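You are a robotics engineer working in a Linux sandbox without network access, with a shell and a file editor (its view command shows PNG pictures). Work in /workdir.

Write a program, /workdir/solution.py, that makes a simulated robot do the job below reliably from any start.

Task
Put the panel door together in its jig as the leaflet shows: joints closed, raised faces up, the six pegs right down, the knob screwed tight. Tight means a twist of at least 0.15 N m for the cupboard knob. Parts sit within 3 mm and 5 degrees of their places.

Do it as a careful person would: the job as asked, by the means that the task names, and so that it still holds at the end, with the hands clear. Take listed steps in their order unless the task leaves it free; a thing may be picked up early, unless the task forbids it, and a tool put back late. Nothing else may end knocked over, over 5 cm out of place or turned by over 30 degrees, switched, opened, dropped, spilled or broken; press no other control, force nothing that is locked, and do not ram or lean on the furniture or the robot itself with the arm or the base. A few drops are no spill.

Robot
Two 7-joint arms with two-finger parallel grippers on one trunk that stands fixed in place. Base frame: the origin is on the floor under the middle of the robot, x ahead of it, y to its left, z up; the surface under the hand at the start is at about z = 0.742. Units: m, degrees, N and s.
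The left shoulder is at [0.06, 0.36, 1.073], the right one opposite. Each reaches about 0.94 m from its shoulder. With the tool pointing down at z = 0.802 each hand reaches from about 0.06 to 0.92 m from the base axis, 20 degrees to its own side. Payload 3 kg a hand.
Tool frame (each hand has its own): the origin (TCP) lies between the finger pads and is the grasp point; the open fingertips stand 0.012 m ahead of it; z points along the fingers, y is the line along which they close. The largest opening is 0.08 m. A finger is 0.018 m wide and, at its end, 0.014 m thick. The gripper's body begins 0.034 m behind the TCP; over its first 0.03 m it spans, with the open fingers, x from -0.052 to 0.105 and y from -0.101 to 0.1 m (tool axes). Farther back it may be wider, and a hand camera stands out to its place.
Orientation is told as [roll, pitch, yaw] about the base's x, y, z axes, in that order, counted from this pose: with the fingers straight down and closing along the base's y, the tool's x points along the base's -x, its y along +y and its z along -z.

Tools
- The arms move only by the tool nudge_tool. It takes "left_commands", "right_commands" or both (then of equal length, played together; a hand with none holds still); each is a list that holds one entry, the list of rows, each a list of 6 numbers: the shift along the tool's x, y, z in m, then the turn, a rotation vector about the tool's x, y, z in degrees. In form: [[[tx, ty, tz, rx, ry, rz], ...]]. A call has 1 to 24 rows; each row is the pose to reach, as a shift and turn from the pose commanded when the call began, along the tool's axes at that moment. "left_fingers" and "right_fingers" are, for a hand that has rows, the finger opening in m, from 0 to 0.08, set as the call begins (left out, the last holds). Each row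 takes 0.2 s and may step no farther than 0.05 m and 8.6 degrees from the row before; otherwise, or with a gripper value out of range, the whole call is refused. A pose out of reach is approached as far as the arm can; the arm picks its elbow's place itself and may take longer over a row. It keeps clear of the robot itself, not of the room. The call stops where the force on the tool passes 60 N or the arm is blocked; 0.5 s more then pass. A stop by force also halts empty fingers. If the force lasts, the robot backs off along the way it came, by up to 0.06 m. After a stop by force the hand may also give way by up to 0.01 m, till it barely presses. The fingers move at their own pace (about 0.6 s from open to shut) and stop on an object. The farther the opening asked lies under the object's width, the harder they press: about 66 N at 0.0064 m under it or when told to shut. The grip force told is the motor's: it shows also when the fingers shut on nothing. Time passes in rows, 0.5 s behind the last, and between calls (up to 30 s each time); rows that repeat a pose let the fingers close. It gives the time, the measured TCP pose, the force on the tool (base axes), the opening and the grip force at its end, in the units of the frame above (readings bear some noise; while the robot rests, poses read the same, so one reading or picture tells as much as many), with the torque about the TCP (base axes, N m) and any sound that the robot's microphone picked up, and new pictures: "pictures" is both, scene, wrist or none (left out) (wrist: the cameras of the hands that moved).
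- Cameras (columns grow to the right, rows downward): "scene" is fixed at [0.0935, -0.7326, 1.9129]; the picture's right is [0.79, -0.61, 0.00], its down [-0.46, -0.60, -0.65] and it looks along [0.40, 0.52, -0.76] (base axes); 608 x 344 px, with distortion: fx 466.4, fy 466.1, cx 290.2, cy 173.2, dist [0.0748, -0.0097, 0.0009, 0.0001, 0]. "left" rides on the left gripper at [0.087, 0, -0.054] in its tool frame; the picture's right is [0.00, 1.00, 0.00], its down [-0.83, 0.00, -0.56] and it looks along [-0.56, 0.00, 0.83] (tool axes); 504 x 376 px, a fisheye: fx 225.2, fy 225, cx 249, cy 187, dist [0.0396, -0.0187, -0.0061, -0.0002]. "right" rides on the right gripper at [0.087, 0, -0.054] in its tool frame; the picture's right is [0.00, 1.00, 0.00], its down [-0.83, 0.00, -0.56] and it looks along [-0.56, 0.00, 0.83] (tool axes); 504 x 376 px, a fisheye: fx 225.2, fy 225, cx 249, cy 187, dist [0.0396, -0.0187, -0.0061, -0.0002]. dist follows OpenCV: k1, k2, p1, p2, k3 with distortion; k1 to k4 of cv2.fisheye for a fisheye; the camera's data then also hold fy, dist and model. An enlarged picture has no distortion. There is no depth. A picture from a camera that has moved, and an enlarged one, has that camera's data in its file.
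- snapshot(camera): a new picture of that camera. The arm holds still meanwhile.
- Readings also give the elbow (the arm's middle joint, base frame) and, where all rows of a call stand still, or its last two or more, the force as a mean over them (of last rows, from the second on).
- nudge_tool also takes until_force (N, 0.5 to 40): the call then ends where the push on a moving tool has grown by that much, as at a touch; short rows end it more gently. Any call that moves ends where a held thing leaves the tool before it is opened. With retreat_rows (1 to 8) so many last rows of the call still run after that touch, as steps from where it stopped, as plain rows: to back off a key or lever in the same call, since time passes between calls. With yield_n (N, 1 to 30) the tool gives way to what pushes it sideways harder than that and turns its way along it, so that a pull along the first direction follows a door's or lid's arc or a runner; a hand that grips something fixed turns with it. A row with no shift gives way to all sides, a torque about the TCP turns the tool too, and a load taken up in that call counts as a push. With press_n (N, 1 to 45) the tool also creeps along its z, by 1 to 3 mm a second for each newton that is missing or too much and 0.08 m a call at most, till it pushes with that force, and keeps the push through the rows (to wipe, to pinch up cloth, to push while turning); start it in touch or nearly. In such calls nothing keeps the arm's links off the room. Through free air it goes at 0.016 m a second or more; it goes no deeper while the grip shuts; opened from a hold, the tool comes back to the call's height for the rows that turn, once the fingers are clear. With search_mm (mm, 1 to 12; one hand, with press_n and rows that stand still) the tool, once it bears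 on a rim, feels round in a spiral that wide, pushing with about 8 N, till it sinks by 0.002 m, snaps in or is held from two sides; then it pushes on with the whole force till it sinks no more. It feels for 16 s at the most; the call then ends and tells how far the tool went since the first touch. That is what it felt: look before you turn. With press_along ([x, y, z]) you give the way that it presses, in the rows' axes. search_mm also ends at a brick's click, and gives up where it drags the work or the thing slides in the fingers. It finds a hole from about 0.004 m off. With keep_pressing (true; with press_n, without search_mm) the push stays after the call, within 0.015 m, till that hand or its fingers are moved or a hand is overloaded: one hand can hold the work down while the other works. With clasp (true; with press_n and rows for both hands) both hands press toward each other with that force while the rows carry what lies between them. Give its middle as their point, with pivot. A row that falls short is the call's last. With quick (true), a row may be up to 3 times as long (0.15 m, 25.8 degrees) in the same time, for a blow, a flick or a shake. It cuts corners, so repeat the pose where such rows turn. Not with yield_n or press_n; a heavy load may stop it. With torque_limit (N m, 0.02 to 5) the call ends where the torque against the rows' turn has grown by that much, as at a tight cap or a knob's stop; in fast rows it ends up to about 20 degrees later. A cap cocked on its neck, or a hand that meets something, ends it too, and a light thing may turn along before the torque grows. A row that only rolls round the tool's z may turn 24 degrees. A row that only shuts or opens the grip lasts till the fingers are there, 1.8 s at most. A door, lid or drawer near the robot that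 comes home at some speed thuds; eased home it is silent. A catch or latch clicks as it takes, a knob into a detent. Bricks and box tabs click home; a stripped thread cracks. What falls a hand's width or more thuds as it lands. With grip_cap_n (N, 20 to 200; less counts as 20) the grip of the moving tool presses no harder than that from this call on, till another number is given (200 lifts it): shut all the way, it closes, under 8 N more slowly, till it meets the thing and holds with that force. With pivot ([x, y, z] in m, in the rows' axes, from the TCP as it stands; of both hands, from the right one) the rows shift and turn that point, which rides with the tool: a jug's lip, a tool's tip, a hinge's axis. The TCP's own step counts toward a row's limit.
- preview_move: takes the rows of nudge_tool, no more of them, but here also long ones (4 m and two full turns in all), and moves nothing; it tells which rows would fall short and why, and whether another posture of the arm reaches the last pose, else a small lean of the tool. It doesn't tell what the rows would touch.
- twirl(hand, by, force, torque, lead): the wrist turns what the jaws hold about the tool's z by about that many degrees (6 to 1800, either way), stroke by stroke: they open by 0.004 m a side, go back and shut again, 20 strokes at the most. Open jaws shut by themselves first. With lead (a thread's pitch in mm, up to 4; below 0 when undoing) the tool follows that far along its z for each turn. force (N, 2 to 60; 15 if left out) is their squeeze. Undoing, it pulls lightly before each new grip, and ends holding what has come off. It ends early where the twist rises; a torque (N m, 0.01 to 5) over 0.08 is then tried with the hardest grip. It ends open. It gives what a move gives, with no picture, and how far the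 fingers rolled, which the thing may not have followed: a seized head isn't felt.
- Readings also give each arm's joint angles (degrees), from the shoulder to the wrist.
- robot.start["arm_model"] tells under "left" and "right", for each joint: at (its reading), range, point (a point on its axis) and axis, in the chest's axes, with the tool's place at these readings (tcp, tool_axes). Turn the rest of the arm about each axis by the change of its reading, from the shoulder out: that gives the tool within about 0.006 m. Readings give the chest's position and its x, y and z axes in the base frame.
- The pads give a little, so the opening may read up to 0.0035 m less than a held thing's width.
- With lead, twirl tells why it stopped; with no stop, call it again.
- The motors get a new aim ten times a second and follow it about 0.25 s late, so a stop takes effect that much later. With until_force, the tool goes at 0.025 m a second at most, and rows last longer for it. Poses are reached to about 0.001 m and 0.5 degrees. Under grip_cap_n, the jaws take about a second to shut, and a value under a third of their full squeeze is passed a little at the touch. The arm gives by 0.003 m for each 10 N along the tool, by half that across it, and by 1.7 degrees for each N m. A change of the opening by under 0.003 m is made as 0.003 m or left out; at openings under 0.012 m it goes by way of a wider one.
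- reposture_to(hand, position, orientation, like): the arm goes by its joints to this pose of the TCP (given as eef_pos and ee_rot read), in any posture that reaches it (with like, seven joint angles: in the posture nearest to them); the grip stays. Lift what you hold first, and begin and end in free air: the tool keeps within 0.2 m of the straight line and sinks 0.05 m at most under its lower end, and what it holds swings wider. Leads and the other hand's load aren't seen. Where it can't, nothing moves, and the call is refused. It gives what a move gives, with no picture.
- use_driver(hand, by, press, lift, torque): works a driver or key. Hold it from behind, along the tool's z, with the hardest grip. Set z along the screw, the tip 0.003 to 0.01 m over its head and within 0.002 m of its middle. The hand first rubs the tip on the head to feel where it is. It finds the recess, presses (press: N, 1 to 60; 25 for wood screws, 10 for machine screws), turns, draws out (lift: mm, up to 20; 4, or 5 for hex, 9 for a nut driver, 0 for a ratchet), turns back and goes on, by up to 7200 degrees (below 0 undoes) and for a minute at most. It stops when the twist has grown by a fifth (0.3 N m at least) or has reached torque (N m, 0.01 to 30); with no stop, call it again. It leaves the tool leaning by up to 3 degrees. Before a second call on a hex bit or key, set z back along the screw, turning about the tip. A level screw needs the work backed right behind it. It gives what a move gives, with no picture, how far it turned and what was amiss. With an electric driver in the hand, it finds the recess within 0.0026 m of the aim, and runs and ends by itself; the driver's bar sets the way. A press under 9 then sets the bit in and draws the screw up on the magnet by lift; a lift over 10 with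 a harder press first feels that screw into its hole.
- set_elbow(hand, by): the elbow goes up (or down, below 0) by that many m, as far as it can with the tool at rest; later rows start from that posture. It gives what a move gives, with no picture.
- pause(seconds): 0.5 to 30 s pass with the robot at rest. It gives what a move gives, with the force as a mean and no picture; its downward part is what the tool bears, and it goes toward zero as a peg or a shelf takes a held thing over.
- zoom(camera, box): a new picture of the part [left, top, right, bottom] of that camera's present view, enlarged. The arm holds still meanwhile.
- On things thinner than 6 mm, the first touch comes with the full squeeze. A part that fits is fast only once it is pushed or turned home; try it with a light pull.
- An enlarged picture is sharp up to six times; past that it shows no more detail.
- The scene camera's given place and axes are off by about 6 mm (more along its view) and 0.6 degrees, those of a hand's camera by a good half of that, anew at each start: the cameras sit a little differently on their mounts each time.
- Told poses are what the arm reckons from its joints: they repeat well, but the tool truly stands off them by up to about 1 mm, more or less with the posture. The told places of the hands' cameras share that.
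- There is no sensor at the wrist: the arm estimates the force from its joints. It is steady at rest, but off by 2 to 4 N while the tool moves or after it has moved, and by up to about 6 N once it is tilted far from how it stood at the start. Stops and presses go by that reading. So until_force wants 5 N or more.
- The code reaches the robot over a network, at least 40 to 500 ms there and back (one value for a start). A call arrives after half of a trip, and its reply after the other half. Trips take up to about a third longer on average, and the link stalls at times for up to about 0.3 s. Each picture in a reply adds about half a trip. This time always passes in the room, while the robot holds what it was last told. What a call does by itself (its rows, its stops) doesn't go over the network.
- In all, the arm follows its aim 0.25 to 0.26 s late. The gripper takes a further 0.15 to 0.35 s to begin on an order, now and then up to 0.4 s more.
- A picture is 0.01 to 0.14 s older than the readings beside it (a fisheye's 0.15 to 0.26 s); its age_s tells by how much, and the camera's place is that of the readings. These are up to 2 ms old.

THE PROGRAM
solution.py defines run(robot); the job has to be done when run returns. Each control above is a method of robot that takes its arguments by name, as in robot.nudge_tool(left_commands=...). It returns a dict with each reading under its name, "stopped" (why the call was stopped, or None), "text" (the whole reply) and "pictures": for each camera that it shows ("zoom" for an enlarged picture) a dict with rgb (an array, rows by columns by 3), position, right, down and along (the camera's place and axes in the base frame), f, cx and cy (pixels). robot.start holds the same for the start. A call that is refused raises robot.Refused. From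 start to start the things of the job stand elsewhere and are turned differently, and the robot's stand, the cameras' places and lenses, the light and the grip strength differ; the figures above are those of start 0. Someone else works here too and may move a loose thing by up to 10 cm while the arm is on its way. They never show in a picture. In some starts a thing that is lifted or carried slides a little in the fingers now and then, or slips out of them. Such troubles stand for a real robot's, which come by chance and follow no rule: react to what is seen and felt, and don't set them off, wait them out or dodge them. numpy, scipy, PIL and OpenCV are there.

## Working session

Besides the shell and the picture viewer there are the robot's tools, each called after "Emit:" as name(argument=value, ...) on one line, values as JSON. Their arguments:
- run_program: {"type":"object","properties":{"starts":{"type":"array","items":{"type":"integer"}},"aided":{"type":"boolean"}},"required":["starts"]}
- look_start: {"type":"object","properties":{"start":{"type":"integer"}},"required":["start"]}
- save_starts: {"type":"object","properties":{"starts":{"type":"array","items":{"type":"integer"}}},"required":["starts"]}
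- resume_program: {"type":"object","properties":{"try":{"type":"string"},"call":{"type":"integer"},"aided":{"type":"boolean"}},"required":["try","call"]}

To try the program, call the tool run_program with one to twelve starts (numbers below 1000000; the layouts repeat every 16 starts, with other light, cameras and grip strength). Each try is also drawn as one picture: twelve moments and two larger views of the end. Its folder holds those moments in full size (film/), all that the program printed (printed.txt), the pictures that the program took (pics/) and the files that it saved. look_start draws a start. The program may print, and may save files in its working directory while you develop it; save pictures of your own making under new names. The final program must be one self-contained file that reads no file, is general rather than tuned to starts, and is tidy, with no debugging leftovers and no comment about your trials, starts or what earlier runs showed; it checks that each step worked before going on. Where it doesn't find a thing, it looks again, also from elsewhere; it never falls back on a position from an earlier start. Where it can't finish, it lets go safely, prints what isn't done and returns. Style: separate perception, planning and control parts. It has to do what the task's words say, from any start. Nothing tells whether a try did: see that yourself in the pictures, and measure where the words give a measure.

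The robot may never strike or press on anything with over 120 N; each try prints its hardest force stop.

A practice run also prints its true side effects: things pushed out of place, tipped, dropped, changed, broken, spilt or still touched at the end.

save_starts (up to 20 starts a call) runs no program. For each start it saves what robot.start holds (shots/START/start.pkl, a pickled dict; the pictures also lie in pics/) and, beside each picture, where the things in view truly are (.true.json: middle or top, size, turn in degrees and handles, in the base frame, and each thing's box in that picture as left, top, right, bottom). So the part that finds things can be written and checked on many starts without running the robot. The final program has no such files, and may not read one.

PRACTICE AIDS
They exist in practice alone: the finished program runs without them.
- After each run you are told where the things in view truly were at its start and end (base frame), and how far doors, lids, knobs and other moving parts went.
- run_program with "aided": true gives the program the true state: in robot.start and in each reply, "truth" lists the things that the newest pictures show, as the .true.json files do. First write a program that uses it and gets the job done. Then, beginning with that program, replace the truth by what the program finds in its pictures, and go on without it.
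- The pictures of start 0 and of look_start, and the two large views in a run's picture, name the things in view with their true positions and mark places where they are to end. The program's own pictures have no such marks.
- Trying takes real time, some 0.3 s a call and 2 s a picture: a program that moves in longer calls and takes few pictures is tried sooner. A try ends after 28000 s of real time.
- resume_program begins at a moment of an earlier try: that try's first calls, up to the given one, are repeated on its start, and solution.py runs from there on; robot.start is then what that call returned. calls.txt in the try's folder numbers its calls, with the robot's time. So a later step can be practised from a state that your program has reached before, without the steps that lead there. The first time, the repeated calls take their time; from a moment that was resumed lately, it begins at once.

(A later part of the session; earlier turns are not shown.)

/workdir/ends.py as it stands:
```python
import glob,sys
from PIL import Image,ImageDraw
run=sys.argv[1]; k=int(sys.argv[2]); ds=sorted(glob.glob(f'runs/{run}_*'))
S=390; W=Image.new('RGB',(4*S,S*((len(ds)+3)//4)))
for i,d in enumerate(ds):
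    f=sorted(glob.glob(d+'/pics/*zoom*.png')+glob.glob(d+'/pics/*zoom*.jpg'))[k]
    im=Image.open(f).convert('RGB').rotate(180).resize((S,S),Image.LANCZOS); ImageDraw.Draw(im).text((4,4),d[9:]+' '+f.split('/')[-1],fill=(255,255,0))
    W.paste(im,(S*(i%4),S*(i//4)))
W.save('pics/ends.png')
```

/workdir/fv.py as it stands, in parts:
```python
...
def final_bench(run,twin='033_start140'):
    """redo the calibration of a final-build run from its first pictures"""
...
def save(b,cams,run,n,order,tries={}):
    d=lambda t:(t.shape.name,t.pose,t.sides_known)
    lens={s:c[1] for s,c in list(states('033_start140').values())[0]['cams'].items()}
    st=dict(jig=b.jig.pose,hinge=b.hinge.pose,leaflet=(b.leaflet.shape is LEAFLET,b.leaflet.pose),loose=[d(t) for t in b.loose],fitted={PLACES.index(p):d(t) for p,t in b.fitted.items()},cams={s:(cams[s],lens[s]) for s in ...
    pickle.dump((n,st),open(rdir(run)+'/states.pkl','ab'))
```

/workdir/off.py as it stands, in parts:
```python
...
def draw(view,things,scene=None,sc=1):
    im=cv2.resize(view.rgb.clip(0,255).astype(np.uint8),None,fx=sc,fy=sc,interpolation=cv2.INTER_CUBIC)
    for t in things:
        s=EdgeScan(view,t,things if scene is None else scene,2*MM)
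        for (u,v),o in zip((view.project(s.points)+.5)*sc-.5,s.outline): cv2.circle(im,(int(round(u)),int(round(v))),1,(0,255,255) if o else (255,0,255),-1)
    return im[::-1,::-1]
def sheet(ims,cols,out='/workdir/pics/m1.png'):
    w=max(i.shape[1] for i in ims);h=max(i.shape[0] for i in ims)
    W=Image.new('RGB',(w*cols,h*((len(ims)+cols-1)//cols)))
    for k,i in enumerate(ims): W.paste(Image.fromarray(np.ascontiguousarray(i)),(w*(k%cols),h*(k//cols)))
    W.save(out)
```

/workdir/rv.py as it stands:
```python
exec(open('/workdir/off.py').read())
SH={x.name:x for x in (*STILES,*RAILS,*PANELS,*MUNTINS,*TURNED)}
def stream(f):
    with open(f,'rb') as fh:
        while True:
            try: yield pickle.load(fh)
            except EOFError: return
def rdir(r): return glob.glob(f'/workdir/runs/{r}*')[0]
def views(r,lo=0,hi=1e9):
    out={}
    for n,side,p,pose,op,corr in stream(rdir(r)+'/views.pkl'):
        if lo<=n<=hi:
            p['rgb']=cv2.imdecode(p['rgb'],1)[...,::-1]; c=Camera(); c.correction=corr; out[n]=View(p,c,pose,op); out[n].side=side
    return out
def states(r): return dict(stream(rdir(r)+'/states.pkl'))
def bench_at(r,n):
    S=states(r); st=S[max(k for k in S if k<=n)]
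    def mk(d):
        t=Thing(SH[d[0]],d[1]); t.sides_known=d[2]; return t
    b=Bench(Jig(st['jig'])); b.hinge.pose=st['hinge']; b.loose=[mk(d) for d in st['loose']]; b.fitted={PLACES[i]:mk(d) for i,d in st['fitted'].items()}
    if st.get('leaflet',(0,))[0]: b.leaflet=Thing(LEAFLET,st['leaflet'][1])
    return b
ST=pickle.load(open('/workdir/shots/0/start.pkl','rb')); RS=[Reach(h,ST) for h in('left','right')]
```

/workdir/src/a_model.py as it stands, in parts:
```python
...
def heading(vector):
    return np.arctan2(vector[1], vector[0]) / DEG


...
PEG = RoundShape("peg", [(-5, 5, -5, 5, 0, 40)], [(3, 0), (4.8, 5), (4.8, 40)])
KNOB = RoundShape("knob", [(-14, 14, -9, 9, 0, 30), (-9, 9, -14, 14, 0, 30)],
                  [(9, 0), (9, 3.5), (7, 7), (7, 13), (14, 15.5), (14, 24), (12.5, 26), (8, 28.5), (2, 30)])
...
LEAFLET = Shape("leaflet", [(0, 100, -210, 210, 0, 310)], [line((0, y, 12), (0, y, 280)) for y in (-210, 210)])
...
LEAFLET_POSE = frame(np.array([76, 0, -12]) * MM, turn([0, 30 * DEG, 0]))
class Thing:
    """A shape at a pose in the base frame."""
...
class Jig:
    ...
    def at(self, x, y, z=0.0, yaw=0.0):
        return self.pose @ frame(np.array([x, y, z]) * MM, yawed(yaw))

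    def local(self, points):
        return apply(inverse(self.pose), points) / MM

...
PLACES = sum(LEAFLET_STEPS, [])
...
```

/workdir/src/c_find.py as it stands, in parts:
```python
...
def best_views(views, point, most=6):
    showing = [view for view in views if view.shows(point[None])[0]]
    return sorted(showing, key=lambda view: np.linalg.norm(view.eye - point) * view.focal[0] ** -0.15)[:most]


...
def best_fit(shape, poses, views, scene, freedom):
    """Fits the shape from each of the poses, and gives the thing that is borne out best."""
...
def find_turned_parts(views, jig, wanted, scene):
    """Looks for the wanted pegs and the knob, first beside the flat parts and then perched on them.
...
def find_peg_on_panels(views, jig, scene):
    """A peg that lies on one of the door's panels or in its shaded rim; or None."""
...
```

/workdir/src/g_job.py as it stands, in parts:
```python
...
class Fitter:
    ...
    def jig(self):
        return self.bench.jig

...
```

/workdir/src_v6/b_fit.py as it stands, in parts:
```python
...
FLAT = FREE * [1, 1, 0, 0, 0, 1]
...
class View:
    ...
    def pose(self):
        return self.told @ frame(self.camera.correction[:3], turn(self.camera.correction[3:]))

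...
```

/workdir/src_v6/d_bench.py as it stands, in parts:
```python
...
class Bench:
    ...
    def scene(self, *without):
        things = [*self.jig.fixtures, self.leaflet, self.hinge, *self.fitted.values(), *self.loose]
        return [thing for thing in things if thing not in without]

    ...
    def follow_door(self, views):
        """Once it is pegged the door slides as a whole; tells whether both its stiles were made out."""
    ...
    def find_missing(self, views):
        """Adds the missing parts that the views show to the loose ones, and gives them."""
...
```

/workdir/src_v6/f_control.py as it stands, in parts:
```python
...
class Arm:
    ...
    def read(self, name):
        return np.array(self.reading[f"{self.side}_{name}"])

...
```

Emit:
run_program(starts=[172,173,175,169,162,164,166,161,163,174,160,168])

```text
start 172: the program ran to its end; ended at 1267 s after 600 calls; force stops 0; side effects: none; picture: runs/048_start172/film.png
truly, at the start (base frame, m): knob stile middle [0.505, -0.002, 0.768], turned -95.0 degrees; end rail middle [0.705, 0.536, 0.76], turned -80.0 degrees; lock rail middle [0.617, 0.389, 0.763], turned -93.0 degrees; end rail middle [0.598, 0.297, 0.763], turned -80.0 degrees; short raised panel middle [0.772, -0.152, 0.762], turned -82.0 degrees; short raised panel middle [0.65, -0.126, 0.762], turned 122.0 degrees; short muntin middle [0.667, 0.15, 0.763], turned -151.0 degrees; long raised panel middle [0.771, -0.371, 0.759], turned -170.0 degrees; long raised panel middle [0.719, -0.248, 0.762], turned 0.0 degrees; long muntin middle [0.67, -0.009, 0.763], turned 7.0 degrees; drawbore peg middle [0.751, 0.428, 0.775], turned -93.0 degrees; drawbore peg middle [0.749, 0.386, 0.775], turned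 -93.0 degrees; drawbore peg middle [0.72, 0.265, 0.773], turned 102.0 degrees; drawbore peg middle [0.79, 0.45, 0.773], turned -164.0 degrees; drawbore peg middle [0.791, 0.384, 0.775], turned -93.0 degrees; drawbore peg middle [0.789, 0.342, 0.775], turned -93.0 degrees
truly, at the end (base frame, m): knob stile middle [0.633, 0.088, 0.768], turned -93.0 degrees; end rail middle [0.703, -0.045, 0.763], turned 87.0 degrees; lock rail middle [0.71, 0.104, 0.763], turned -93.0 degrees; end rail middle [0.715, 0.214, 0.763], turned -93.0 degrees; short raised panel middle [0.676, 0.163, 0.762], turned -93.0 degrees; short raised panel middle [0.747, 0.16, 0.762], turned 87.0 degrees; short muntin middle [0.712, 0.162, 0.763], turned -93.0 degrees; long raised panel middle [0.67, 0.029, 0.762], turned -93.0 degrees; long raised panel middle [0.741, 0.026, 0.762], turned 87.0 degrees; long muntin middle [0.706, 0.028, 0.763], turned 87.0 degrees; drawbore peg middle [0.635, 0.108, 0.773], turned -104.0 degrees; drawbore peg middle [0.628, -0.042, 0.773], turned -104.0 degrees; drawbore peg middle [0.783, 0.101, 0.774], turned 99.0 degrees; drawbore peg middle [0.641, 0.218, 0.774], turned -171.0 degrees; drawbore peg middle [0.788, 0.211, 0.773], turned -104.0 degrees; drawbore peg middle [0.776, -0.049, 0.773], turned -104.0 degrees
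The door is together.

start 173: the program ran to its end; ended at 1340 s after 618 calls; force stops 0; side effects: none; picture: runs/048_start173/film.png
truly, at the start (base frame, m): knob stile middle [0.478, 0.061, 0.774], turned -93.0 degrees; end rail middle [0.774, 0.511, 0.765], turned -89.0 degrees; lock rail middle [0.589, 0.395, 0.769], turned 180.0 degrees; end rail middle [0.665, -0.028, 0.769], turned 11.0 degrees; short raised panel middle [0.713, -0.179, 0.768], turned -93.0 degrees; short raised panel middle [0.623, -0.175, 0.768], turned -93.0 degrees; short muntin middle [0.549, 0.031, 0.769], turned 66.0 degrees; long raised panel middle [0.757, -0.317, 0.768], turned 130.0 degrees; long raised panel middle [0.607, -0.358, 0.768], turned 69.0 degrees; long muntin middle [0.502, -0.316, 0.769], turned 78.0 degrees; drawbore peg middle [0.72, 0.394, 0.781], turned -93.0 degrees; drawbore peg middle [0.717, 0.352, 0.781], turned -93.0 degrees; drawbore peg middle [0.734, 0.274, 0.779], turned -69.0 degrees; drawbore peg middle [0.766, 0.438, 0.779], turned 38.0 degrees; drawbore peg middle [0.759, 0.35, 0.781], turned -93.0 degrees; drawbore peg middle [0.757, 0.308, 0.781], turned -93.0 degrees
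truly, at the end (base frame, m): knob stile middle [0.599, 0.055, 0.774], turned -93.0 degrees; end rail middle [0.682, 0.181, 0.769], turned -93.0 degrees; lock rail middle [0.676, 0.071, 0.769], turned -93.0 degrees; end rail middle [0.669, -0.079, 0.769], turned 87.0 degrees; short raised panel middle [0.643, 0.13, 0.768], turned -93.0 degrees; short raised panel middle [0.715, 0.126, 0.768], turned -93.0 degrees; short muntin middle [0.679, 0.128, 0.769], turned 87.0 degrees; long raised panel middle [0.636, -0.004, 0.768], turned 87.0 degrees; long raised panel middle [0.707, -0.008, 0.768], turned 87.0 degrees; long muntin middle [0.672, -0.006, 0.769], turned 87.0 degrees; drawbore peg middle [0.602, 0.075, 0.779], turned -104.0 degrees; drawbore peg middle [0.595, -0.075, 0.779], turned -104.0 degrees; drawbore peg middle [0.742, -0.083, 0.779], turned -82.0 degrees; drawbore peg middle [0.608, 0.185, 0.779], turned 31.0 degrees; drawbore peg middle [0.755, 0.177, 0.779], turned -104.0 degrees; drawbore peg middle [0.75, 0.067, 0.779], turned -100.0 degrees
Setback: the end rail was not where it had been.
The door is together.

start 175: the program ran to its end; ended at 1138 s after 626 calls; force stops 1, the hardest at 60 N; side effects: none; picture: runs/048_start175/film.png
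truly, at the start (base frame, m): knob stile middle [0.498, 0.094, 0.765], turned -86.0 degrees; end rail middle [0.559, 0.179, 0.76], turned -4.0 degrees; lock rail middle [0.479, 0.513, 0.76], turned 162.0 degrees; end rail middle [0.633, 0.349, 0.76], turned -8.0 degrees; short raised panel middle [0.761, -0.115, 0.759], turned -86.0 degrees; short raised panel middle [0.666, -0.092, 0.759], turned -33.0 degrees; short muntin middle [0.518, -0.185, 0.76], turned -177.0 degrees; long raised panel middle [0.841, -0.267, 0.759], turned 127.0 degrees; long raised panel middle [0.681, -0.256, 0.759], turned -86.0 degrees; long muntin middle [0.606, -0.296, 0.76], turned -87.0 degrees; drawbore peg middle [0.696, 0.454, 0.772], turned -86.0 degrees; drawbore peg middle [0.699, 0.413, 0.772], turned -86.0 degrees; drawbore peg middle [0.712, 0.334, 0.77], turned 127.0 degrees; drawbore peg middle [0.746, 0.538, 0.77], turned -135.0 degrees; drawbore peg middle [0.838, 0.419, 0.743], turned 90.0 degrees; drawbore peg middle [0.744, 0.374, 0.772], turned -86.0 degrees
truly, at the end (base frame, m): knob stile middle [0.619, 0.102, 0.765], turned -86.0 degrees; end rail middle [0.685, 0.237, 0.76], turned -86.0 degrees; lock rail middle [0.693, 0.128, 0.76], turned 94.0 degrees; end rail middle [0.704, -0.022, 0.76], turned 94.0 degrees; short raised panel middle [0.653, 0.182, 0.759], turned -86.0 degrees; short raised panel middle [0.725, 0.187, 0.759], turned 94.0 degrees; short muntin middle [0.689, 0.185, 0.76], turned -85.0 degrees; long raised panel middle [0.663, 0.048, 0.759], turned 94.0 degrees; long raised panel middle [0.735, 0.054, 0.759], turned -86.0 degrees; long muntin middle [0.699, 0.051, 0.76], turned -86.0 degrees; drawbore peg middle [0.63, -0.027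, 0.77], turned -75.0 degrees; drawbore peg middle [0.759, 0.243, 0.77], turned -77.0 degrees; drawbore peg middle [0.778, -0.016, 0.77], turned 128.0 degrees; drawbore peg middle [0.62, 0.122, 0.77], turned -119.0 degrees; drawbore peg middle [0.611, 0.231, 0.77], turned -142.0 degrees; drawbore peg middle [0.767, 0.134, 0.77], turned -78.0 degrees
Setback: the long panel slipped out of the fingers.
Setback: the knob stile did not go home.
The door is together.

start 169: the program ran to its end; ended at 1065 s after 588 calls; force stops 0; side effects: none; picture: runs/048_start169/film.png
truly, at the start (base frame, m): knob stile middle [0.535, -0.022, 0.768], turned 136.0 degrees; end rail middle [0.539, 0.391, 0.763], turned 80.0 degrees; lock rail middle [0.531, 0.278, 0.763], turned -91.0 degrees; end rail middle [0.572, 0.171, 0.763], turned 110.0 degrees; short raised panel middle [0.68, -0.252, 0.762], turned -91.0 degrees; short raised panel middle [0.59, -0.251, 0.762], turned -91.0 degrees; short muntin middle [0.469, -0.321, 0.763], turned -7.0 degrees; long raised panel middle [0.738, -0.427, 0.762], turned 48.0 degrees; long raised panel middle [0.588, -0.385, 0.762], turned -91.0 degrees; long muntin middle [0.447, -0.464, 0.762], turned -132.0 degrees; drawbore peg middle [0.657, 0.363, 0.773], turned 81.0 degrees; drawbore peg middle [0.663, 0.28, 0.775], turned -91.0 degrees; drawbore peg middle [0.663, 0.238, 0.775], turned -91.0 degrees; drawbore peg middle [0.725, 0.38, 0.773], turned 37.0 degrees; drawbore peg middle [0.705, 0.279, 0.775], turned -91.0 degrees; drawbore peg middle [0.705, 0.237, 0.775], turned -91.0 degrees
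truly, at the end (base frame, m): knob stile middle [0.557, -0.022, 0.768], turned -91.0 degrees; end rail middle [0.631, -0.153, 0.763], turned 89.0 degrees; lock rail middle [0.633, -0.003, 0.763], turned -91.0 degrees; end rail middle [0.635, 0.107, 0.763], turned -91.0 degrees; short raised panel middle [0.599, 0.054, 0.762], turned -90.0 degrees; short raised panel middle [0.67, 0.054, 0.762], turned -91.0 degrees; short muntin middle [0.635, 0.053, 0.763], turned 89.0 degrees; long raised panel middle [0.597, -0.08, 0.762], turned 90.0 degrees; long raised panel middle [0.669, -0.08, 0.762], turned -91.0 degrees; long muntin middle [0.633, -0.08, 0.763], turned -91.0 degrees; drawbore peg middle [0.559, -0.002, 0.773], turned 78.0 degrees; drawbore peg middle [0.557, -0.152, 0.773], turned -79.0 degrees; drawbore peg middle [0.707, -0.004, 0.773], turned -92.0 degrees; drawbore peg middle [0.56, 0.108, 0.773], turned 33.0 degrees; drawbore peg middle [0.708, 0.106, 0.773], turned -93.0 degrees; drawbore peg middle [0.705, -0.154, 0.773], turned -102.0 degrees
Setback: the fingers did not close on the lock rail.
Setback: the long muntin slipped out of the fingers.
Setback: the knob stile slipped out of the fingers.
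The door is together.

start 162: the program ran to its end; ended at 1189 s after 615 calls; force stops 0; side effects: none; picture: runs/048_start162/film.png
truly, at the start (base frame, m): knob stile middle [0.523, 0.207, 0.77], turned -83.0 degrees; end rail middle [0.527, 0.659, 0.763], turned 58.0 degrees; lock rail middle [0.539, 0.504, 0.765], turned -90.0 degrees; end rail middle [0.635, 0.396, 0.765], turned 105.0 degrees; short raised panel middle [0.795, 0.01, 0.764], turned -83.0 degrees; short raised panel middle [0.69, 0.109, 0.764], turned 116.0 degrees; short muntin middle [0.647, 0.271, 0.765], turned -113.0 degrees; long raised panel middle [0.861, -0.08, 0.764], turned 21.0 degrees; long raised panel middle [0.721, -0.134, 0.764], turned -83.0 degrees; long muntin middle [0.694, -0.037, 0.765], turned -166.0 degrees; drawbore peg middle [0.705, 0.576, 0.777], turned -83.0 degrees; drawbore peg middle [0.71, 0.534, 0.777], turned -83.0 degrees; drawbore peg middle [0.74, 0.46, 0.775], turned -107.0 degrees; drawbore peg middle [0.737, 0.668, 0.775], turned 130.0 degrees; drawbore peg middle [0.752, 0.539, 0.777], turned -83.0 degrees; drawbore peg middle [0.757, 0.498, 0.777], turned -83.0 degrees
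truly, at the end (base frame, m): knob stile middle [0.644, 0.223, 0.77], turned -83.0 degrees; end rail middle [0.735, 0.102, 0.765], turned 96.0 degrees; lock rail middle [0.717, 0.251, 0.765], turned -84.0 degrees; end rail middle [0.704, 0.361, 0.765], turned -84.0 degrees; short raised panel middle [0.746, 0.312, 0.764], turned -84.0 degrees; short raised panel middle [0.675, 0.304, 0.764], turned 96.0 degrees; short muntin middle [0.711, 0.308, 0.765], turned -84.0 degrees; long raised panel middle [0.691, 0.172, 0.764], turned 96.0 degrees; long raised panel middle [0.761, 0.179, 0.764], turned -84.0 degrees; long muntin middle [0.726, 0.175, 0.765], turned -84.0 degrees; drawbore peg middle [0.643, 0.243, 0.775], turned -72.0 degrees; drawbore peg middle [0.661, 0.094, 0.775], turned -72.0 degrees; drawbore peg middle [0.808, 0.111, 0.775], turned -95.0 degrees; drawbore peg middle [0.63, 0.352, 0.775], turned 130.0 degrees; drawbore peg middle [0.777, 0.369, 0.775], turned -72.0 degrees; drawbore peg middle [0.79, 0.259, 0.775], turned -75.0 degrees
Setback: the fingers did not close on the short muntin.
The door is together.

start 164: the program ran to its end; ended at 1197 s after 546 calls; force stops 0; side effects: none; picture: runs/048_start164/film.png
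truly, at the start (base frame, m): knob stile middle [0.405, 0.166, 0.768], turned -84.0 degrees; end rail middle [0.522, 0.603, 0.763], turned 76.0 degrees; lock rail middle [0.458, 0.402, 0.763], turned 98.0 degrees; end rail middle [0.53, 0.262, 0.763], turned 167.0 degrees; short raised panel middle [0.676, -0.034, 0.762], turned -84.0 degrees; short raised panel middle [0.609, -0.119, 0.762], turned -90.0 degrees; short muntin middle [0.491, 0.083, 0.763], turned 34.0 degrees; long raised panel middle [0.691, -0.167, 0.762], turned -84.0 degrees; long raised panel middle [0.605, -0.27, 0.76], turned -68.0 degrees; long muntin middle [0.445, -0.174, 0.763], turned -74.0 degrees; drawbore peg middle [0.59, 0.533, 0.775], turned -84.0 degrees; drawbore peg middle [0.594, 0.492, 0.775], turned -84.0 degrees; drawbore peg middle [0.595, 0.332, 0.773], turned 69.0 degrees; drawbore peg middle [0.631, 0.538, 0.775], turned -84.0 degrees; drawbore peg middle [0.636, 0.496, 0.775], turned -84.0 degrees; drawbore peg middle [0.65, 0.382, 0.773], turned -87.0 degrees
truly, at the end (base frame, m): knob stile middle [0.526, 0.179, 0.768], turned -84.0 degrees; end rail middle [0.616, 0.058, 0.763], turned 96.0 degrees; lock rail middle [0.599, 0.207, 0.763], turned 96.0 degrees; end rail middle [0.587, 0.317, 0.763], turned -84.0 degrees; short raised panel middle [0.629, 0.268, 0.762], turned -84.0 degrees; short raised panel middle [0.558, 0.26, 0.762], turned -84.0 degrees; short muntin middle [0.593, 0.264, 0.763], turned -83.0 degrees; long raised panel middle [0.643, 0.135, 0.762], turned -84.0 degrees; long raised panel middle [0.572, 0.127, 0.762], turned -84.0 degrees; long muntin middle [0.608, 0.131, 0.763], turned -84.0 degrees; drawbore peg middle [0.526, 0.199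, 0.773], turned -72.0 degrees; drawbore peg middle [0.542, 0.05, 0.773], turned -72.0 degrees; drawbore peg middle [0.673, 0.216, 0.773], turned 78.0 degrees; drawbore peg middle [0.513, 0.308, 0.773], turned -72.0 degrees; drawbore peg middle [0.66, 0.325, 0.773], turned -74.0 degrees; drawbore peg middle [0.689, 0.067, 0.773], turned -72.0 degrees
The door is together.

start 166: the program ran to its end; ended at 2346 s after 1206 calls; force stops 0; side effects: none; picture: runs/048_start166/film.png
truly, at the start (base frame, m): knob stile middle [0.385, 0.073, 0.758], turned 95.0 degrees; end rail middle [0.479, 0.559, 0.753], turned -83.0 degrees; lock rail middle [0.476, 0.483, 0.753], turned 88.0 degrees; end rail middle [0.429, 0.365, 0.753], turned -91.0 degrees; short raised panel middle [0.643, -0.092, 0.752], turned -87.0 degrees; short raised panel middle [0.542, -0.099, 0.752], turned -114.0 degrees; short muntin middle [0.521, 0.038, 0.753], turned 80.0 degrees; long raised panel middle [0.698, -0.212, 0.752], turned 23.0 degrees; long raised panel middle [0.543, -0.279, 0.752], turned -107.0 degrees; long muntin middle [0.424, -0.238, 0.753], turned -87.0 degrees; drawbore peg middle [0.593, 0.479, 0.765], turned -87.0 degrees; drawbore peg middle [0.595, 0.437, 0.765], turned -87.0 degrees; drawbore peg middle [0.578, 0.371, 0.763], turned -91.0 degrees; drawbore peg middle [0.615, 0.581, 0.751], turned -99.0 degrees; drawbore peg middle [0.637, 0.439, 0.765], turned -87.0 degrees; drawbore peg middle [0.639, 0.397, 0.765], turned -87.0 degrees
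truly, at the end (base frame, m): knob stile middle [0.507, 0.13, 0.758], turned -88.0 degrees; end rail middle [0.589, 0.003, 0.753], turned 92.0 degrees; lock rail middle [0.582, 0.153, 0.753], turned 92.0 degrees; end rail middle [0.577, 0.263, 0.753], turned -88.0 degrees; short raised panel middle [0.544, 0.209, 0.752], turned -87.0 degrees; short raised panel middle [0.616, 0.211, 0.752], turned -88.0 degrees; short muntin middle [0.58, 0.211, 0.753], turned 93.0 degrees; long raised panel middle [0.549, 0.075, 0.752], turned 92.0 degrees; long raised panel middle [0.622, 0.078, 0.752], turned -87.0 degrees; long muntin middle [0.586, 0.076, 0.753], turned -87.0 degrees; drawbore peg middle [0.515, 0.0, 0.763], turned -86.0 degrees; drawbore peg middle [0.651, 0.266, 0.763], turned -51.0 degrees; drawbore peg middle [0.663, 0.006, 0.763], turned -88.0 degrees; drawbore peg middle [0.508, 0.15, 0.763], turned -117.0 degrees; drawbore peg middle [0.656, 0.156, 0.763], turned -86.0 degrees; drawbore peg middle [0.705, 0.37, 0.736], turned 163.0 degrees
Setback: the fingers met something behind the end rail.
Setback: the lock rail slipped out of the fingers.
Setback: the peg slipped out of the fingers.
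Setback: the fingers did not close on the peg.
Setback: the fingers did not close on the peg.
Setback: the peg was not where it had been.
Setback: the peg was not where it had been.
Setback: the peg was not where it had been.
Setback: the peg was not where it had been.
Setback: the fingers did not close on the peg.
Setback: the peg cannot be got at.
Stopped because the peg cannot be got at. Parts not fitted: 1 x peg, 1 x knob

start 161: the program ran to its end; ended at 1406 s after 660 calls; force stops 0; side effects: none; picture: runs/048_start161/film.png
truly, at the start (base frame, m): knob stile middle [0.535, 0.133, 0.76], turned -91.0 degrees; end rail middle [0.596, 0.512, 0.755], turned 36.0 degrees; lock rail middle [0.685, 0.191, 0.755], turned -23.0 degrees; end rail middle [0.631, 0.359, 0.755], turned 89.0 degrees; short raised panel middle [0.778, -0.099, 0.754], turned -91.0 degrees; short raised panel middle [0.688, -0.098, 0.754], turned -91.0 degrees; short muntin middle [0.567, -0.225, 0.755], turned 146.0 degrees; long raised panel middle [0.835, -0.241, 0.754], turned 139.0 degrees; long raised panel middle [0.686, -0.232, 0.754], turned -91.0 degrees; long muntin middle [0.668, 0.024, 0.755], turned 17.0 degrees; drawbore peg middle [0.764, 0.474, 0.767], turned -91.0 degrees; drawbore peg middle [0.764, 0.432, 0.767], turned -91.0 degrees; drawbore peg middle [0.715, 0.406, 0.765], turned -20.0 degrees; drawbore peg middle [0.806, 0.474, 0.767], turned -91.0 degrees; drawbore peg middle [0.806, 0.432, 0.767], turned -91.0 degrees; drawbore peg middle [0.805, 0.39, 0.767], turned -91.0 degrees
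truly, at the end (base frame, m): knob stile middle [0.657, 0.131, 0.76], turned -91.0 degrees; end rail middle [0.731, 0.0, 0.755], turned 89.0 degrees; lock rail middle [0.733, 0.15, 0.755], turned -91.0 degrees; end rail middle [0.735, 0.26, 0.755], turned -91.0 degrees; short raised panel middle [0.698, 0.207, 0.754], turned -91.0 degrees; short raised panel middle [0.77, 0.206, 0.754], turned -91.0 degrees; short muntin middle [0.734, 0.207, 0.755], turned 89.0 degrees; long raised panel middle [0.696, 0.073, 0.754], turned 89.0 degrees; long raised panel middle [0.768, 0.072, 0.754], turned -91.0 degrees; long muntin middle [0.732, 0.073, 0.755], turned 89.0 degrees; drawbore peg middle [0.656, 0.001, 0.765], turned -102.0 degrees; drawbore peg middle [0.809, 0.258, 0.765], turned -92.0 degrees; drawbore peg middle [0.804, -0.001, 0.765], turned -13.0 degrees; drawbore peg middle [0.659, 0.151, 0.765], turned -86.0 degrees; drawbore peg middle [0.807, 0.148, 0.765], turned -93.0 degrees; drawbore peg middle [0.661, 0.261, 0.765], turned -102.0 degrees
Setback: the peg slipped out of the fingers.
Setback: the peg was not where it had been.
The door is together.

start 163: the program ran to its end; ended at 1123 s after 595 calls; force stops 1, the hardest at 60 N; side effects: none; picture: runs/048_start163/film.png
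truly, at the start (base frame, m): knob stile middle [0.564, 0.082, 0.766], turned -91.0 degrees; end rail middle [0.663, 0.407, 0.761], turned 67.0 degrees; lock rail middle [0.618, 0.292, 0.761], turned -85.0 degrees; end rail middle [0.736, 0.109, 0.761], turned 150.0 degrees; short raised panel middle [0.806, -0.151, 0.76], turned -91.0 degrees; short raised panel middle [0.665, -0.161, 0.76], turned 148.0 degrees; short muntin middle [0.75, -0.045, 0.761], turned 177.0 degrees; long raised panel middle [0.859, -0.351, 0.76], turned 130.0 degrees; long raised panel middle [0.714, -0.283, 0.76], turned -91.0 degrees; long muntin middle [0.572, -0.212, 0.761], turned -79.0 degrees; drawbore peg middle [0.769, 0.427, 0.771], turned 11.0 degrees; drawbore peg middle [0.794, 0.38, 0.773], turned -91.0 degrees; drawbore peg middle [0.793, 0.338, 0.773], turned -91.0 degrees; drawbore peg middle [0.816, 0.468, 0.771], turned -35.0 degrees; drawbore peg middle [0.871, 0.364, 0.771], turned 102.0 degrees; drawbore peg middle [0.835, 0.337, 0.773], turned -91.0 degrees
truly, at the end (base frame, m): knob stile middle [0.686, 0.08, 0.766], turned -91.0 degrees; end rail middle [0.759, -0.052, 0.761], turned 89.0 degrees; lock rail middle [0.762, 0.098, 0.761], turned -91.0 degrees; end rail middle [0.764, 0.208, 0.761], turned -91.0 degrees; short raised panel middle [0.727, 0.156, 0.76], turned -91.0 degrees; short raised panel middle [0.798, 0.154, 0.76], turned 89.0 degrees; short muntin middle [0.762, 0.155, 0.761], turned -91.0 degrees; long raised panel middle [0.724, 0.022, 0.76], turned 89.0 degrees; long raised panel middle [0.795, 0.02, 0.76], turned -91.0 degrees; long muntin middle [0.759, 0.021, 0.761], turned -91.0 degrees; drawbore peg middle [0.688, 0.1, 0.771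], turned 10.0 degrees; drawbore peg middle [0.685, -0.05, 0.771], turned -80.0 degrees; drawbore peg middle [0.836, 0.096, 0.771], turned -102.0 degrees; drawbore peg middle [0.69, 0.21, 0.771], turned -35.0 degrees; drawbore peg middle [0.838, 0.206, 0.771], turned 100.0 degrees; drawbore peg middle [0.833, -0.054, 0.771], turned -148.0 degrees
Setback: the fingers met something beside the end rail.
The door is together.

start 174: the program ran to its end; ended at 1075 s after 569 calls; force stops 0; side effects: none; picture: runs/048_start174/film.png
truly, at the start (base frame, m): knob stile middle [0.398, 0.117, 0.773], turned -97.0 degrees; end rail middle [0.468, 0.397, 0.768], turned 4.0 degrees; lock rail middle [0.572, 0.534, 0.768], turned -91.0 degrees; end rail middle [0.558, 0.236, 0.768], turned -91.0 degrees; short raised panel middle [0.617, -0.138, 0.767], turned -97.0 degrees; short raised panel middle [0.544, -0.015, 0.767], turned -61.0 degrees; short muntin middle [0.499, -0.136, 0.768], turned 106.0 degrees; long raised panel middle [0.602, -0.271, 0.767], turned -97.0 degrees; long raised panel middle [0.512, -0.261, 0.767], turned -97.0 degrees; long muntin middle [0.374, -0.169, 0.768], turned -109.0 degrees; drawbore peg middle [0.628, 0.447, 0.778], turned 61.0 degrees; drawbore peg middle [0.656, 0.392, 0.78], turned -97.0 degrees; drawbore peg middle [0.612, 0.341, 0.778], turned 71.0 degrees; drawbore peg middle [0.717, 0.499, 0.778], turned -78.0 degrees; drawbore peg middle [0.698, 0.387, 0.78], turned -97.0 degrees; drawbore peg middle [0.693, 0.346, 0.78], turned -97.0 degrees
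truly, at the end (base frame, m): knob stile middle [0.519, 0.104, 0.773], turned -97.0 degrees; end rail middle [0.579, -0.034, 0.768], turned 83.0 degrees; lock rail middle [0.597, 0.115, 0.768], turned -97.0 degrees; end rail middle [0.609, 0.224, 0.768], turned -97.0 degrees; short raised panel middle [0.639, 0.167, 0.767], turned -97.0 degrees; short raised panel middle [0.568, 0.176, 0.767], turned 83.0 degrees; short muntin middle [0.604, 0.172, 0.768], turned 83.0 degrees; long raised panel middle [0.552, 0.043, 0.767], turned -97.0 degrees; long raised panel middle [0.624, 0.034, 0.767], turned -97.0 degrees; long muntin middle [0.588, 0.039, 0.768], turned -97.0 degrees; drawbore peg middle [0.523, 0.124, 0.778], turned 50.0 degrees; drawbore peg middle [0.505, -0.025, 0.778], turned -108.0 degrees; drawbore peg middle [0.652, -0.044, 0.778], turned 72.0 degrees; drawbore peg middle [0.536, 0.233, 0.778], turned -85.0 degrees; drawbore peg middle [0.682, 0.215, 0.778], turned -110.0 degrees; drawbore peg middle [0.67, 0.106, 0.778], turned -107.0 degrees
Setback: the knob stile slipped out of the fingers.
The door is together.

start 160: the program ran to its end; ended at 1082 s after 545 calls; force stops 0; side effects: none; picture: runs/048_start160/film.png
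truly, at the start (base frame, m): knob stile middle [0.475, 0.079, 0.769], turned -91.0 degrees; end rail middle [0.653, 0.515, 0.764], turned 83.0 degrees; lock rail middle [0.577, 0.168, 0.764], turned -38.0 degrees; end rail middle [0.54, 0.334, 0.764], turned -116.0 degrees; short raised panel middle [0.718, -0.153, 0.763], turned -91.0 degrees; short raised panel middle [0.59, -0.12, 0.763], turned -47.0 degrees; short muntin middle [0.491, -0.264, 0.764], turned 150.0 degrees; long raised panel middle [0.753, -0.291, 0.763], turned 25.0 degrees; long raised panel middle [0.626, -0.285, 0.763], turned -91.0 degrees; long muntin middle [0.599, -0.021, 0.764], turned 167.0 degrees; drawbore peg middle [0.705, 0.421, 0.776], turned -91.0 degrees; drawbore peg middle [0.704, 0.379, 0.776], turned -91.0 degrees; drawbore peg middle [0.703, 0.302, 0.774], turned -112.0 degrees; drawbore peg middle [0.772, 0.495, 0.774], turned 20.0 degrees; drawbore peg middle [0.746, 0.378, 0.776], turned -91.0 degrees; drawbore peg middle [0.77, 0.32, 0.774], turned 125.0 degrees
truly, at the end (base frame, m): knob stile middle [0.597, 0.078, 0.769], turned -91.0 degrees; end rail middle [0.671, -0.054, 0.764], turned 89.0 degrees; lock rail middle [0.673, 0.096, 0.764], turned -91.0 degrees; end rail middle [0.675, 0.206, 0.764], turned -91.0 degrees; short raised panel middle [0.639, 0.154, 0.763], turned -91.0 degrees; short raised panel middle [0.71, 0.153, 0.763], turned -91.0 degrees; short muntin middle [0.675, 0.153, 0.764], turned 89.0 degrees; long raised panel middle [0.636, 0.02, 0.763], turned 89.0 degrees; long raised panel middle [0.708, 0.018, 0.763], turned -91.0 degrees; long muntin middle [0.673, 0.019, 0.764], turned -91.0 degrees; drawbore peg middle [0.599,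 0.097, 0.774], turned -84.0 degrees; drawbore peg middle [0.596, -0.052, 0.774], turned -79.0 degrees; drawbore peg middle [0.744, -0.055, 0.774], turned -124.0 degrees; drawbore peg middle [0.601, 0.207, 0.774], turned 10.0 degrees; drawbore peg middle [0.749, 0.205, 0.774], turned -82.0 degrees; drawbore peg middle [0.747, 0.095, 0.774], turned 125.0 degrees
Setback: the long panel did not go home.
The door is together.

start 168: the program ran to its end; ended at 1201 s after 697 calls; force stops 2, the hardest at 60 N; side effects: none; picture: runs/048_start168/film.png
truly, at the start (base frame, m): knob stile middle [0.508, 0.058, 0.773], turned -96.0 degrees; end rail middle [0.463, 0.498, 0.768], turned -25.0 degrees; lock rail middle [0.53, 0.374, 0.768], turned -87.0 degrees; end rail middle [0.641, 0.164, 0.768], turned 24.0 degrees; short raised panel middle [0.709, -0.146, 0.767], turned -87.0 degrees; short raised panel middle [0.614, -0.171, 0.767], turned -176.0 degrees; short muntin middle [0.616, 0.021, 0.768], turned 31.0 degrees; long raised panel middle [0.719, -0.303, 0.767], turned 100.0 degrees; long raised panel middle [0.635, -0.36, 0.767], turned -92.0 degrees; long muntin middle [0.498, -0.324, 0.768], turned 123.0 degrees; drawbore peg middle [0.66, 0.425, 0.78], turned -87.0 degrees; drawbore peg middle [0.662, 0.383, 0.78], turned -87.0 degrees; drawbore peg middle [0.664, 0.341, 0.78], turned -87.0 degrees; drawbore peg middle [0.693, 0.518, 0.778], turned 37.0 degrees; drawbore peg middle [0.704, 0.385, 0.78], turned -87.0 degrees; drawbore peg middle [0.706, 0.343, 0.78], turned -87.0 degrees
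truly, at the end (base frame, m): knob stile middle [0.573, 0.075, 0.773], turned -87.0 degrees; end rail middle [0.655, -0.051, 0.768], turned 93.0 degrees; lock rail middle [0.648, 0.099, 0.768], turned -87.0 degrees; end rail middle [0.643, 0.208, 0.768], turned -87.0 degrees; short raised panel middle [0.611, 0.154, 0.767], turned -87.0 degrees; short raised panel middle [0.682, 0.157, 0.767], turned -87.0 degrees; short muntin middle [0.646, 0.156, 0.768], turned -87.0 degrees; long raised panel middle [0.688, 0.024, 0.767], turned 93.0 degrees; long raised panel middle [0.617, 0.02, 0.767], turned -87.0 degrees; long muntin middle [0.653, 0.022, 0.768], turned 93.0 degrees; drawbore peg middle [0.574, 0.094, 0.778], turned -76.0 degrees; drawbore peg middle [0.581, -0.055, 0.778], turned -76.0 degrees; drawbore peg middle [0.722, 0.103, 0.778], turned -84.0 degrees; drawbore peg middle [0.569, 0.204, 0.778], turned 36.0 degrees; drawbore peg middle [0.717, 0.213, 0.778], turned -83.0 degrees; drawbore peg middle [0.729, -0.047, 0.778], turned -76.0 degrees
Setback: the end rail was not where it had been.
Setback: the short panel did not go home.
Setback: the short panel did not go home.
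Setback: the long panel did not go home.
Setback: the long panel did not go home.
Setback: the short panel did not go home.
Setback: the long panel did not go home.
Setback: the long panel did not go home.
The door is together.
```

```bash
cd /workdir && python ends.py 048 -1 && cp pics/ends.png pics/e1.png; ls runs/048_start166/pics | grep zoom.png | sort -n | awk -F_ '$1>480{printf "%s ",$1}'; python - <<'E'
from PIL import Image
im=Image.open('/workdir/pics/e1.png'); print(im.size); im.resize((im.width*3//4,im.height*3//4)).save('/workdir/pics/e1.png')
E
```

```text
481 492 503 506 509 512 516 519 522 525 528 531 535 538 541 544 547 550 554 557 560 563 566 569 575 578 581 584 587 590 594 602 613 621 633 641 652 660 672 681 684 687 690 693 697 700 705 708 711 715 718 721 724 727 730 734 737 740 743 746 749 753 756 759 762 765 768 772 781 784 787 790 793 796 799 802 805 809 813 816 819 822 825 828 831 834 837 840 843 847 853 856 859 862 865 868 871 875 878 881 885 888 891 894 897 900 903 907 910 913 916 919 922 926 929 932 935 938 941 945 948 951 954 957 960 964 968 972 975 978 981 984 987 992 995 998 1002 1005 1008 1011 1014 1017 1021 1024 1027 1030 1033 1036 1042 1045 1048 1051 1054 1057 1062 1066 1069 1072 1075 1079 1082 1085 1088 1091 1094 1098 1101 1104 1107 1110 1113 1117 1120 1123 1126 1129 1132 1136 1139 1142 1145 1148 1151 1155 1158 1161 1164 1167 1171 1174 1177 1182 1185 1188 1192 1195 1198 1201 1204 1207 1210 1213 1216 1219 1222 1225 1231 1234 1237 1240 1243 1247 1251 1260 1263 1266 1269 (1560, 1170)
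```

View /workdir/pics/e1.png

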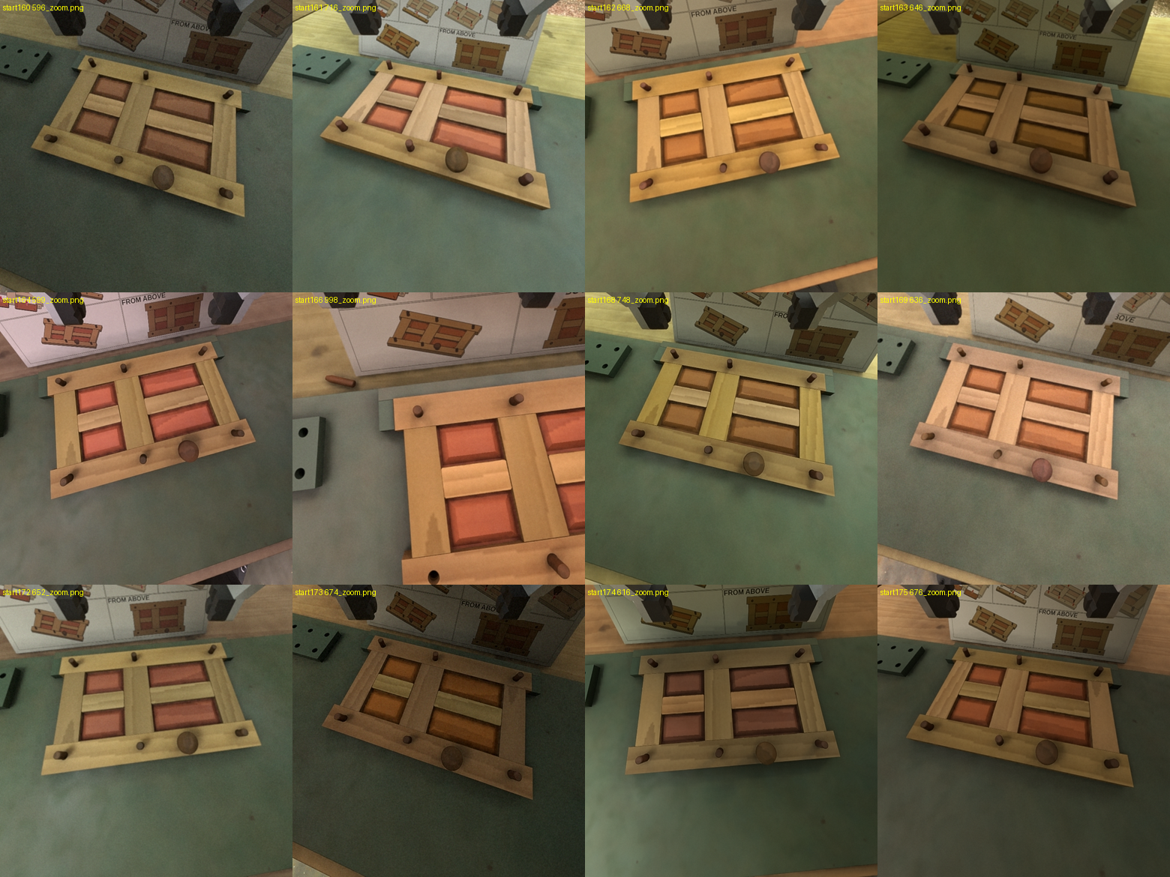

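```bash
cd /workdir && sed -i 's/sorted(glob.glob(d+.\/pics\/\*zoom.png.))/sorted(glob.glob(d+"\/pics\/*zoom.png"),key=lambda f:int(f.split("\/")[-1].split("_")[0]))/' ends.py; cat > t1.py <<'E'
exec(open('fv.py').read())
b,vs,get=final_bench('048_start166'); jig=b.jig; cams={v.side:v.camera.correction for v in vs}; b.find_missing(vs)
print(b.leaflet.shape.name,jig.local(b.leaflet.pose[:3,3]),heading(b.leaflet.pose[:3,1])-90-heading(jig.inward),jig.local(np.array([.705,.37,.736])))
for p in PLACES[:15]: b.fitted[p]=Thing(p.shape,jig.at(p.x,p.y,p.z,p.yaw))
b.loose=[t for t in b.loose if t.shape is KNOB]; L0=list(b.loose)
print(b.follow_door(list(get(680,690).values())))
save(b,cams,'048_start166',1,['left','right'])
for lo,hi in ((680,690),(692,730),(733,768),(780,790),(792,834),(836,871)):
    b.loose=list(L0); V=get(lo,hi); vs=list(V.values()); t0=time.time()
    T=find_turned_parts(vs,jig,[PEG]*3,b.scene())+[find_peg_on_panels(vs,jig,b.scene())]; print(lo,len(vs),round(time.time()-t0))
    for u in filter(None,T): print('  ',u.shape.name,round(u.score,2),b.jig.local(u.middle),round(u.tilt))
E
python t1.py
```

```text
0.8858008022677979
0.8788533880987452
room for the leaflet [ 74.48  -1.41 -17.06] -0.13098935595758165 [ 75.91 230.91  -6.8 ]
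True
680 8 69
   peg 0.48 [-23.23  -6.5   18.8 ] 90
   peg 0.46 [ 68.84 220.2   -1.28] 100
   peg 0.46 [ -23.52 -107.13   19.28] 90
   peg 0.51 [-38.83 -85.19  20.04] 90
692 24 85
   peg 0.48 [-38.15 -87.52  17.29] 90
733 24 94
   peg 0.47 [ 44.14 595.36   0.6 ] 141
   peg 0.84 [-39.05 -91.6   22.09] 90
780 8 66
   peg 0.49 [-110.28   62.72   20.22] 90
   peg 0.49 [ 69.66 217.15  -5.41] 90
   peg 0.5 [-111.18  -64.23   18.16] 90
792 28 101
   peg 0.54 [-38.05 -56.29  17.19] 90
836 22 77
   peg 0.56 [-166.65  592.34    5.24] 144
   peg 0.46 [ 69.05 220.23  -0.12] 90
   peg 0.71 [-39.55 -81.62  25.54] 90
```

```bash
cd /workdir && grep -h "leaflet@" runs/0[23]*/log.txt | sed 's/.*\] \(.*\)@.* s/\1 /' | sort | awk '{printf "%s; ",$0}' | sed 's/leaflet //g'; cat > t1.py <<'E'
exec(open('fv.py').read())
b,vs,get=final_bench('048_start166'); jig=b.jig
poses=[jig.at(0,y)@LEAFLET_POSE for y in sorted(range(-96,97,12),key=abs)]
W=[v for v in vs if v.fisheye]; t=best_fit(LEAFLET,poses,W,[],FLAT); print(t.score,jig.local(t.pose[:3,3]),heading(t.pose[:3,1])-90-heading(jig.inward))
sheet([draw(v,[t]) for v in best_views(W,t.middle,4)],2)
E
python t1.py; sed -n '/^def support/,$p' src/b_fit.py
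```

```text
0.57; 0.58; 0.60; 0.61; 0.62; 0.62; 0.65; 0.72; 0.73; 0.73; 0.76; 0.77; 0.77; 0.78; 0.80; 0.81; 0.81; 0.81; 0.82; 0.83; 0.84; 0.85; 0.85; 0.85; 0.85; 0.86; 0.87; 0.87; 0.87; 0.88; 0.88; 0.88; 0.89; 0.89; 0.90; 0.91; 0.91; 0.92; 0.92; 0.94; 0.95; 0.97; room for the 0.00; room for the 0.00; 0.8858008022677979
0.8788533880987452
0.0 [ 76.   0. -12.] -4.440892098500626e-16
def support(thing, views, scene):
    """From 0 to 1, how well the pictures bear out all sides of the outline; None if unseen."""
    found, weights, numbers, sides = [], [], [], set()
    for view in views:
        scan = EdgeScan(view, thing, scene, 2 * MM)
        if scan.sides:
            offset, strength = scan.match(np.zeros(len(scan.points)), 0.5 * MM)
            found.append((saturated(strength) * np.exp(-(offset / (0.4 * MM + 2 * scan.noise)) ** 4))[scan.outline])
            weights.append(scan.noise[scan.outline] ** -2)
            numbers.append(scan.numbers[scan.outline])
            sides |= scan.sides
    if sum(map(len, found)) < 10:
        return None
    found, weights, numbers = map(np.concatenate, (found, weights, numbers))
    scores = sorted(np.average(found[numbers == side], weights=weights[numbers == side]) for side in sides)
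    return float(np.average(found, weights=weights) + np.mean(scores[:max(1, len(scores) // 3)])) / 2

Traceback (most recent call last):
  File "/workdir/t1.py", line 5, in <module>
    sheet([draw(v,[t]) for v in best_views(W,t.middle,4)],2)
    ~~~~~^^^^^^^^^^^^^^^^^^^^^^^^^^^^^^^^^^^^^^^^^^^^^^^^^^^
  File "<string>", line 22, in sheet
ValueError: max() iterable argument is empty
```

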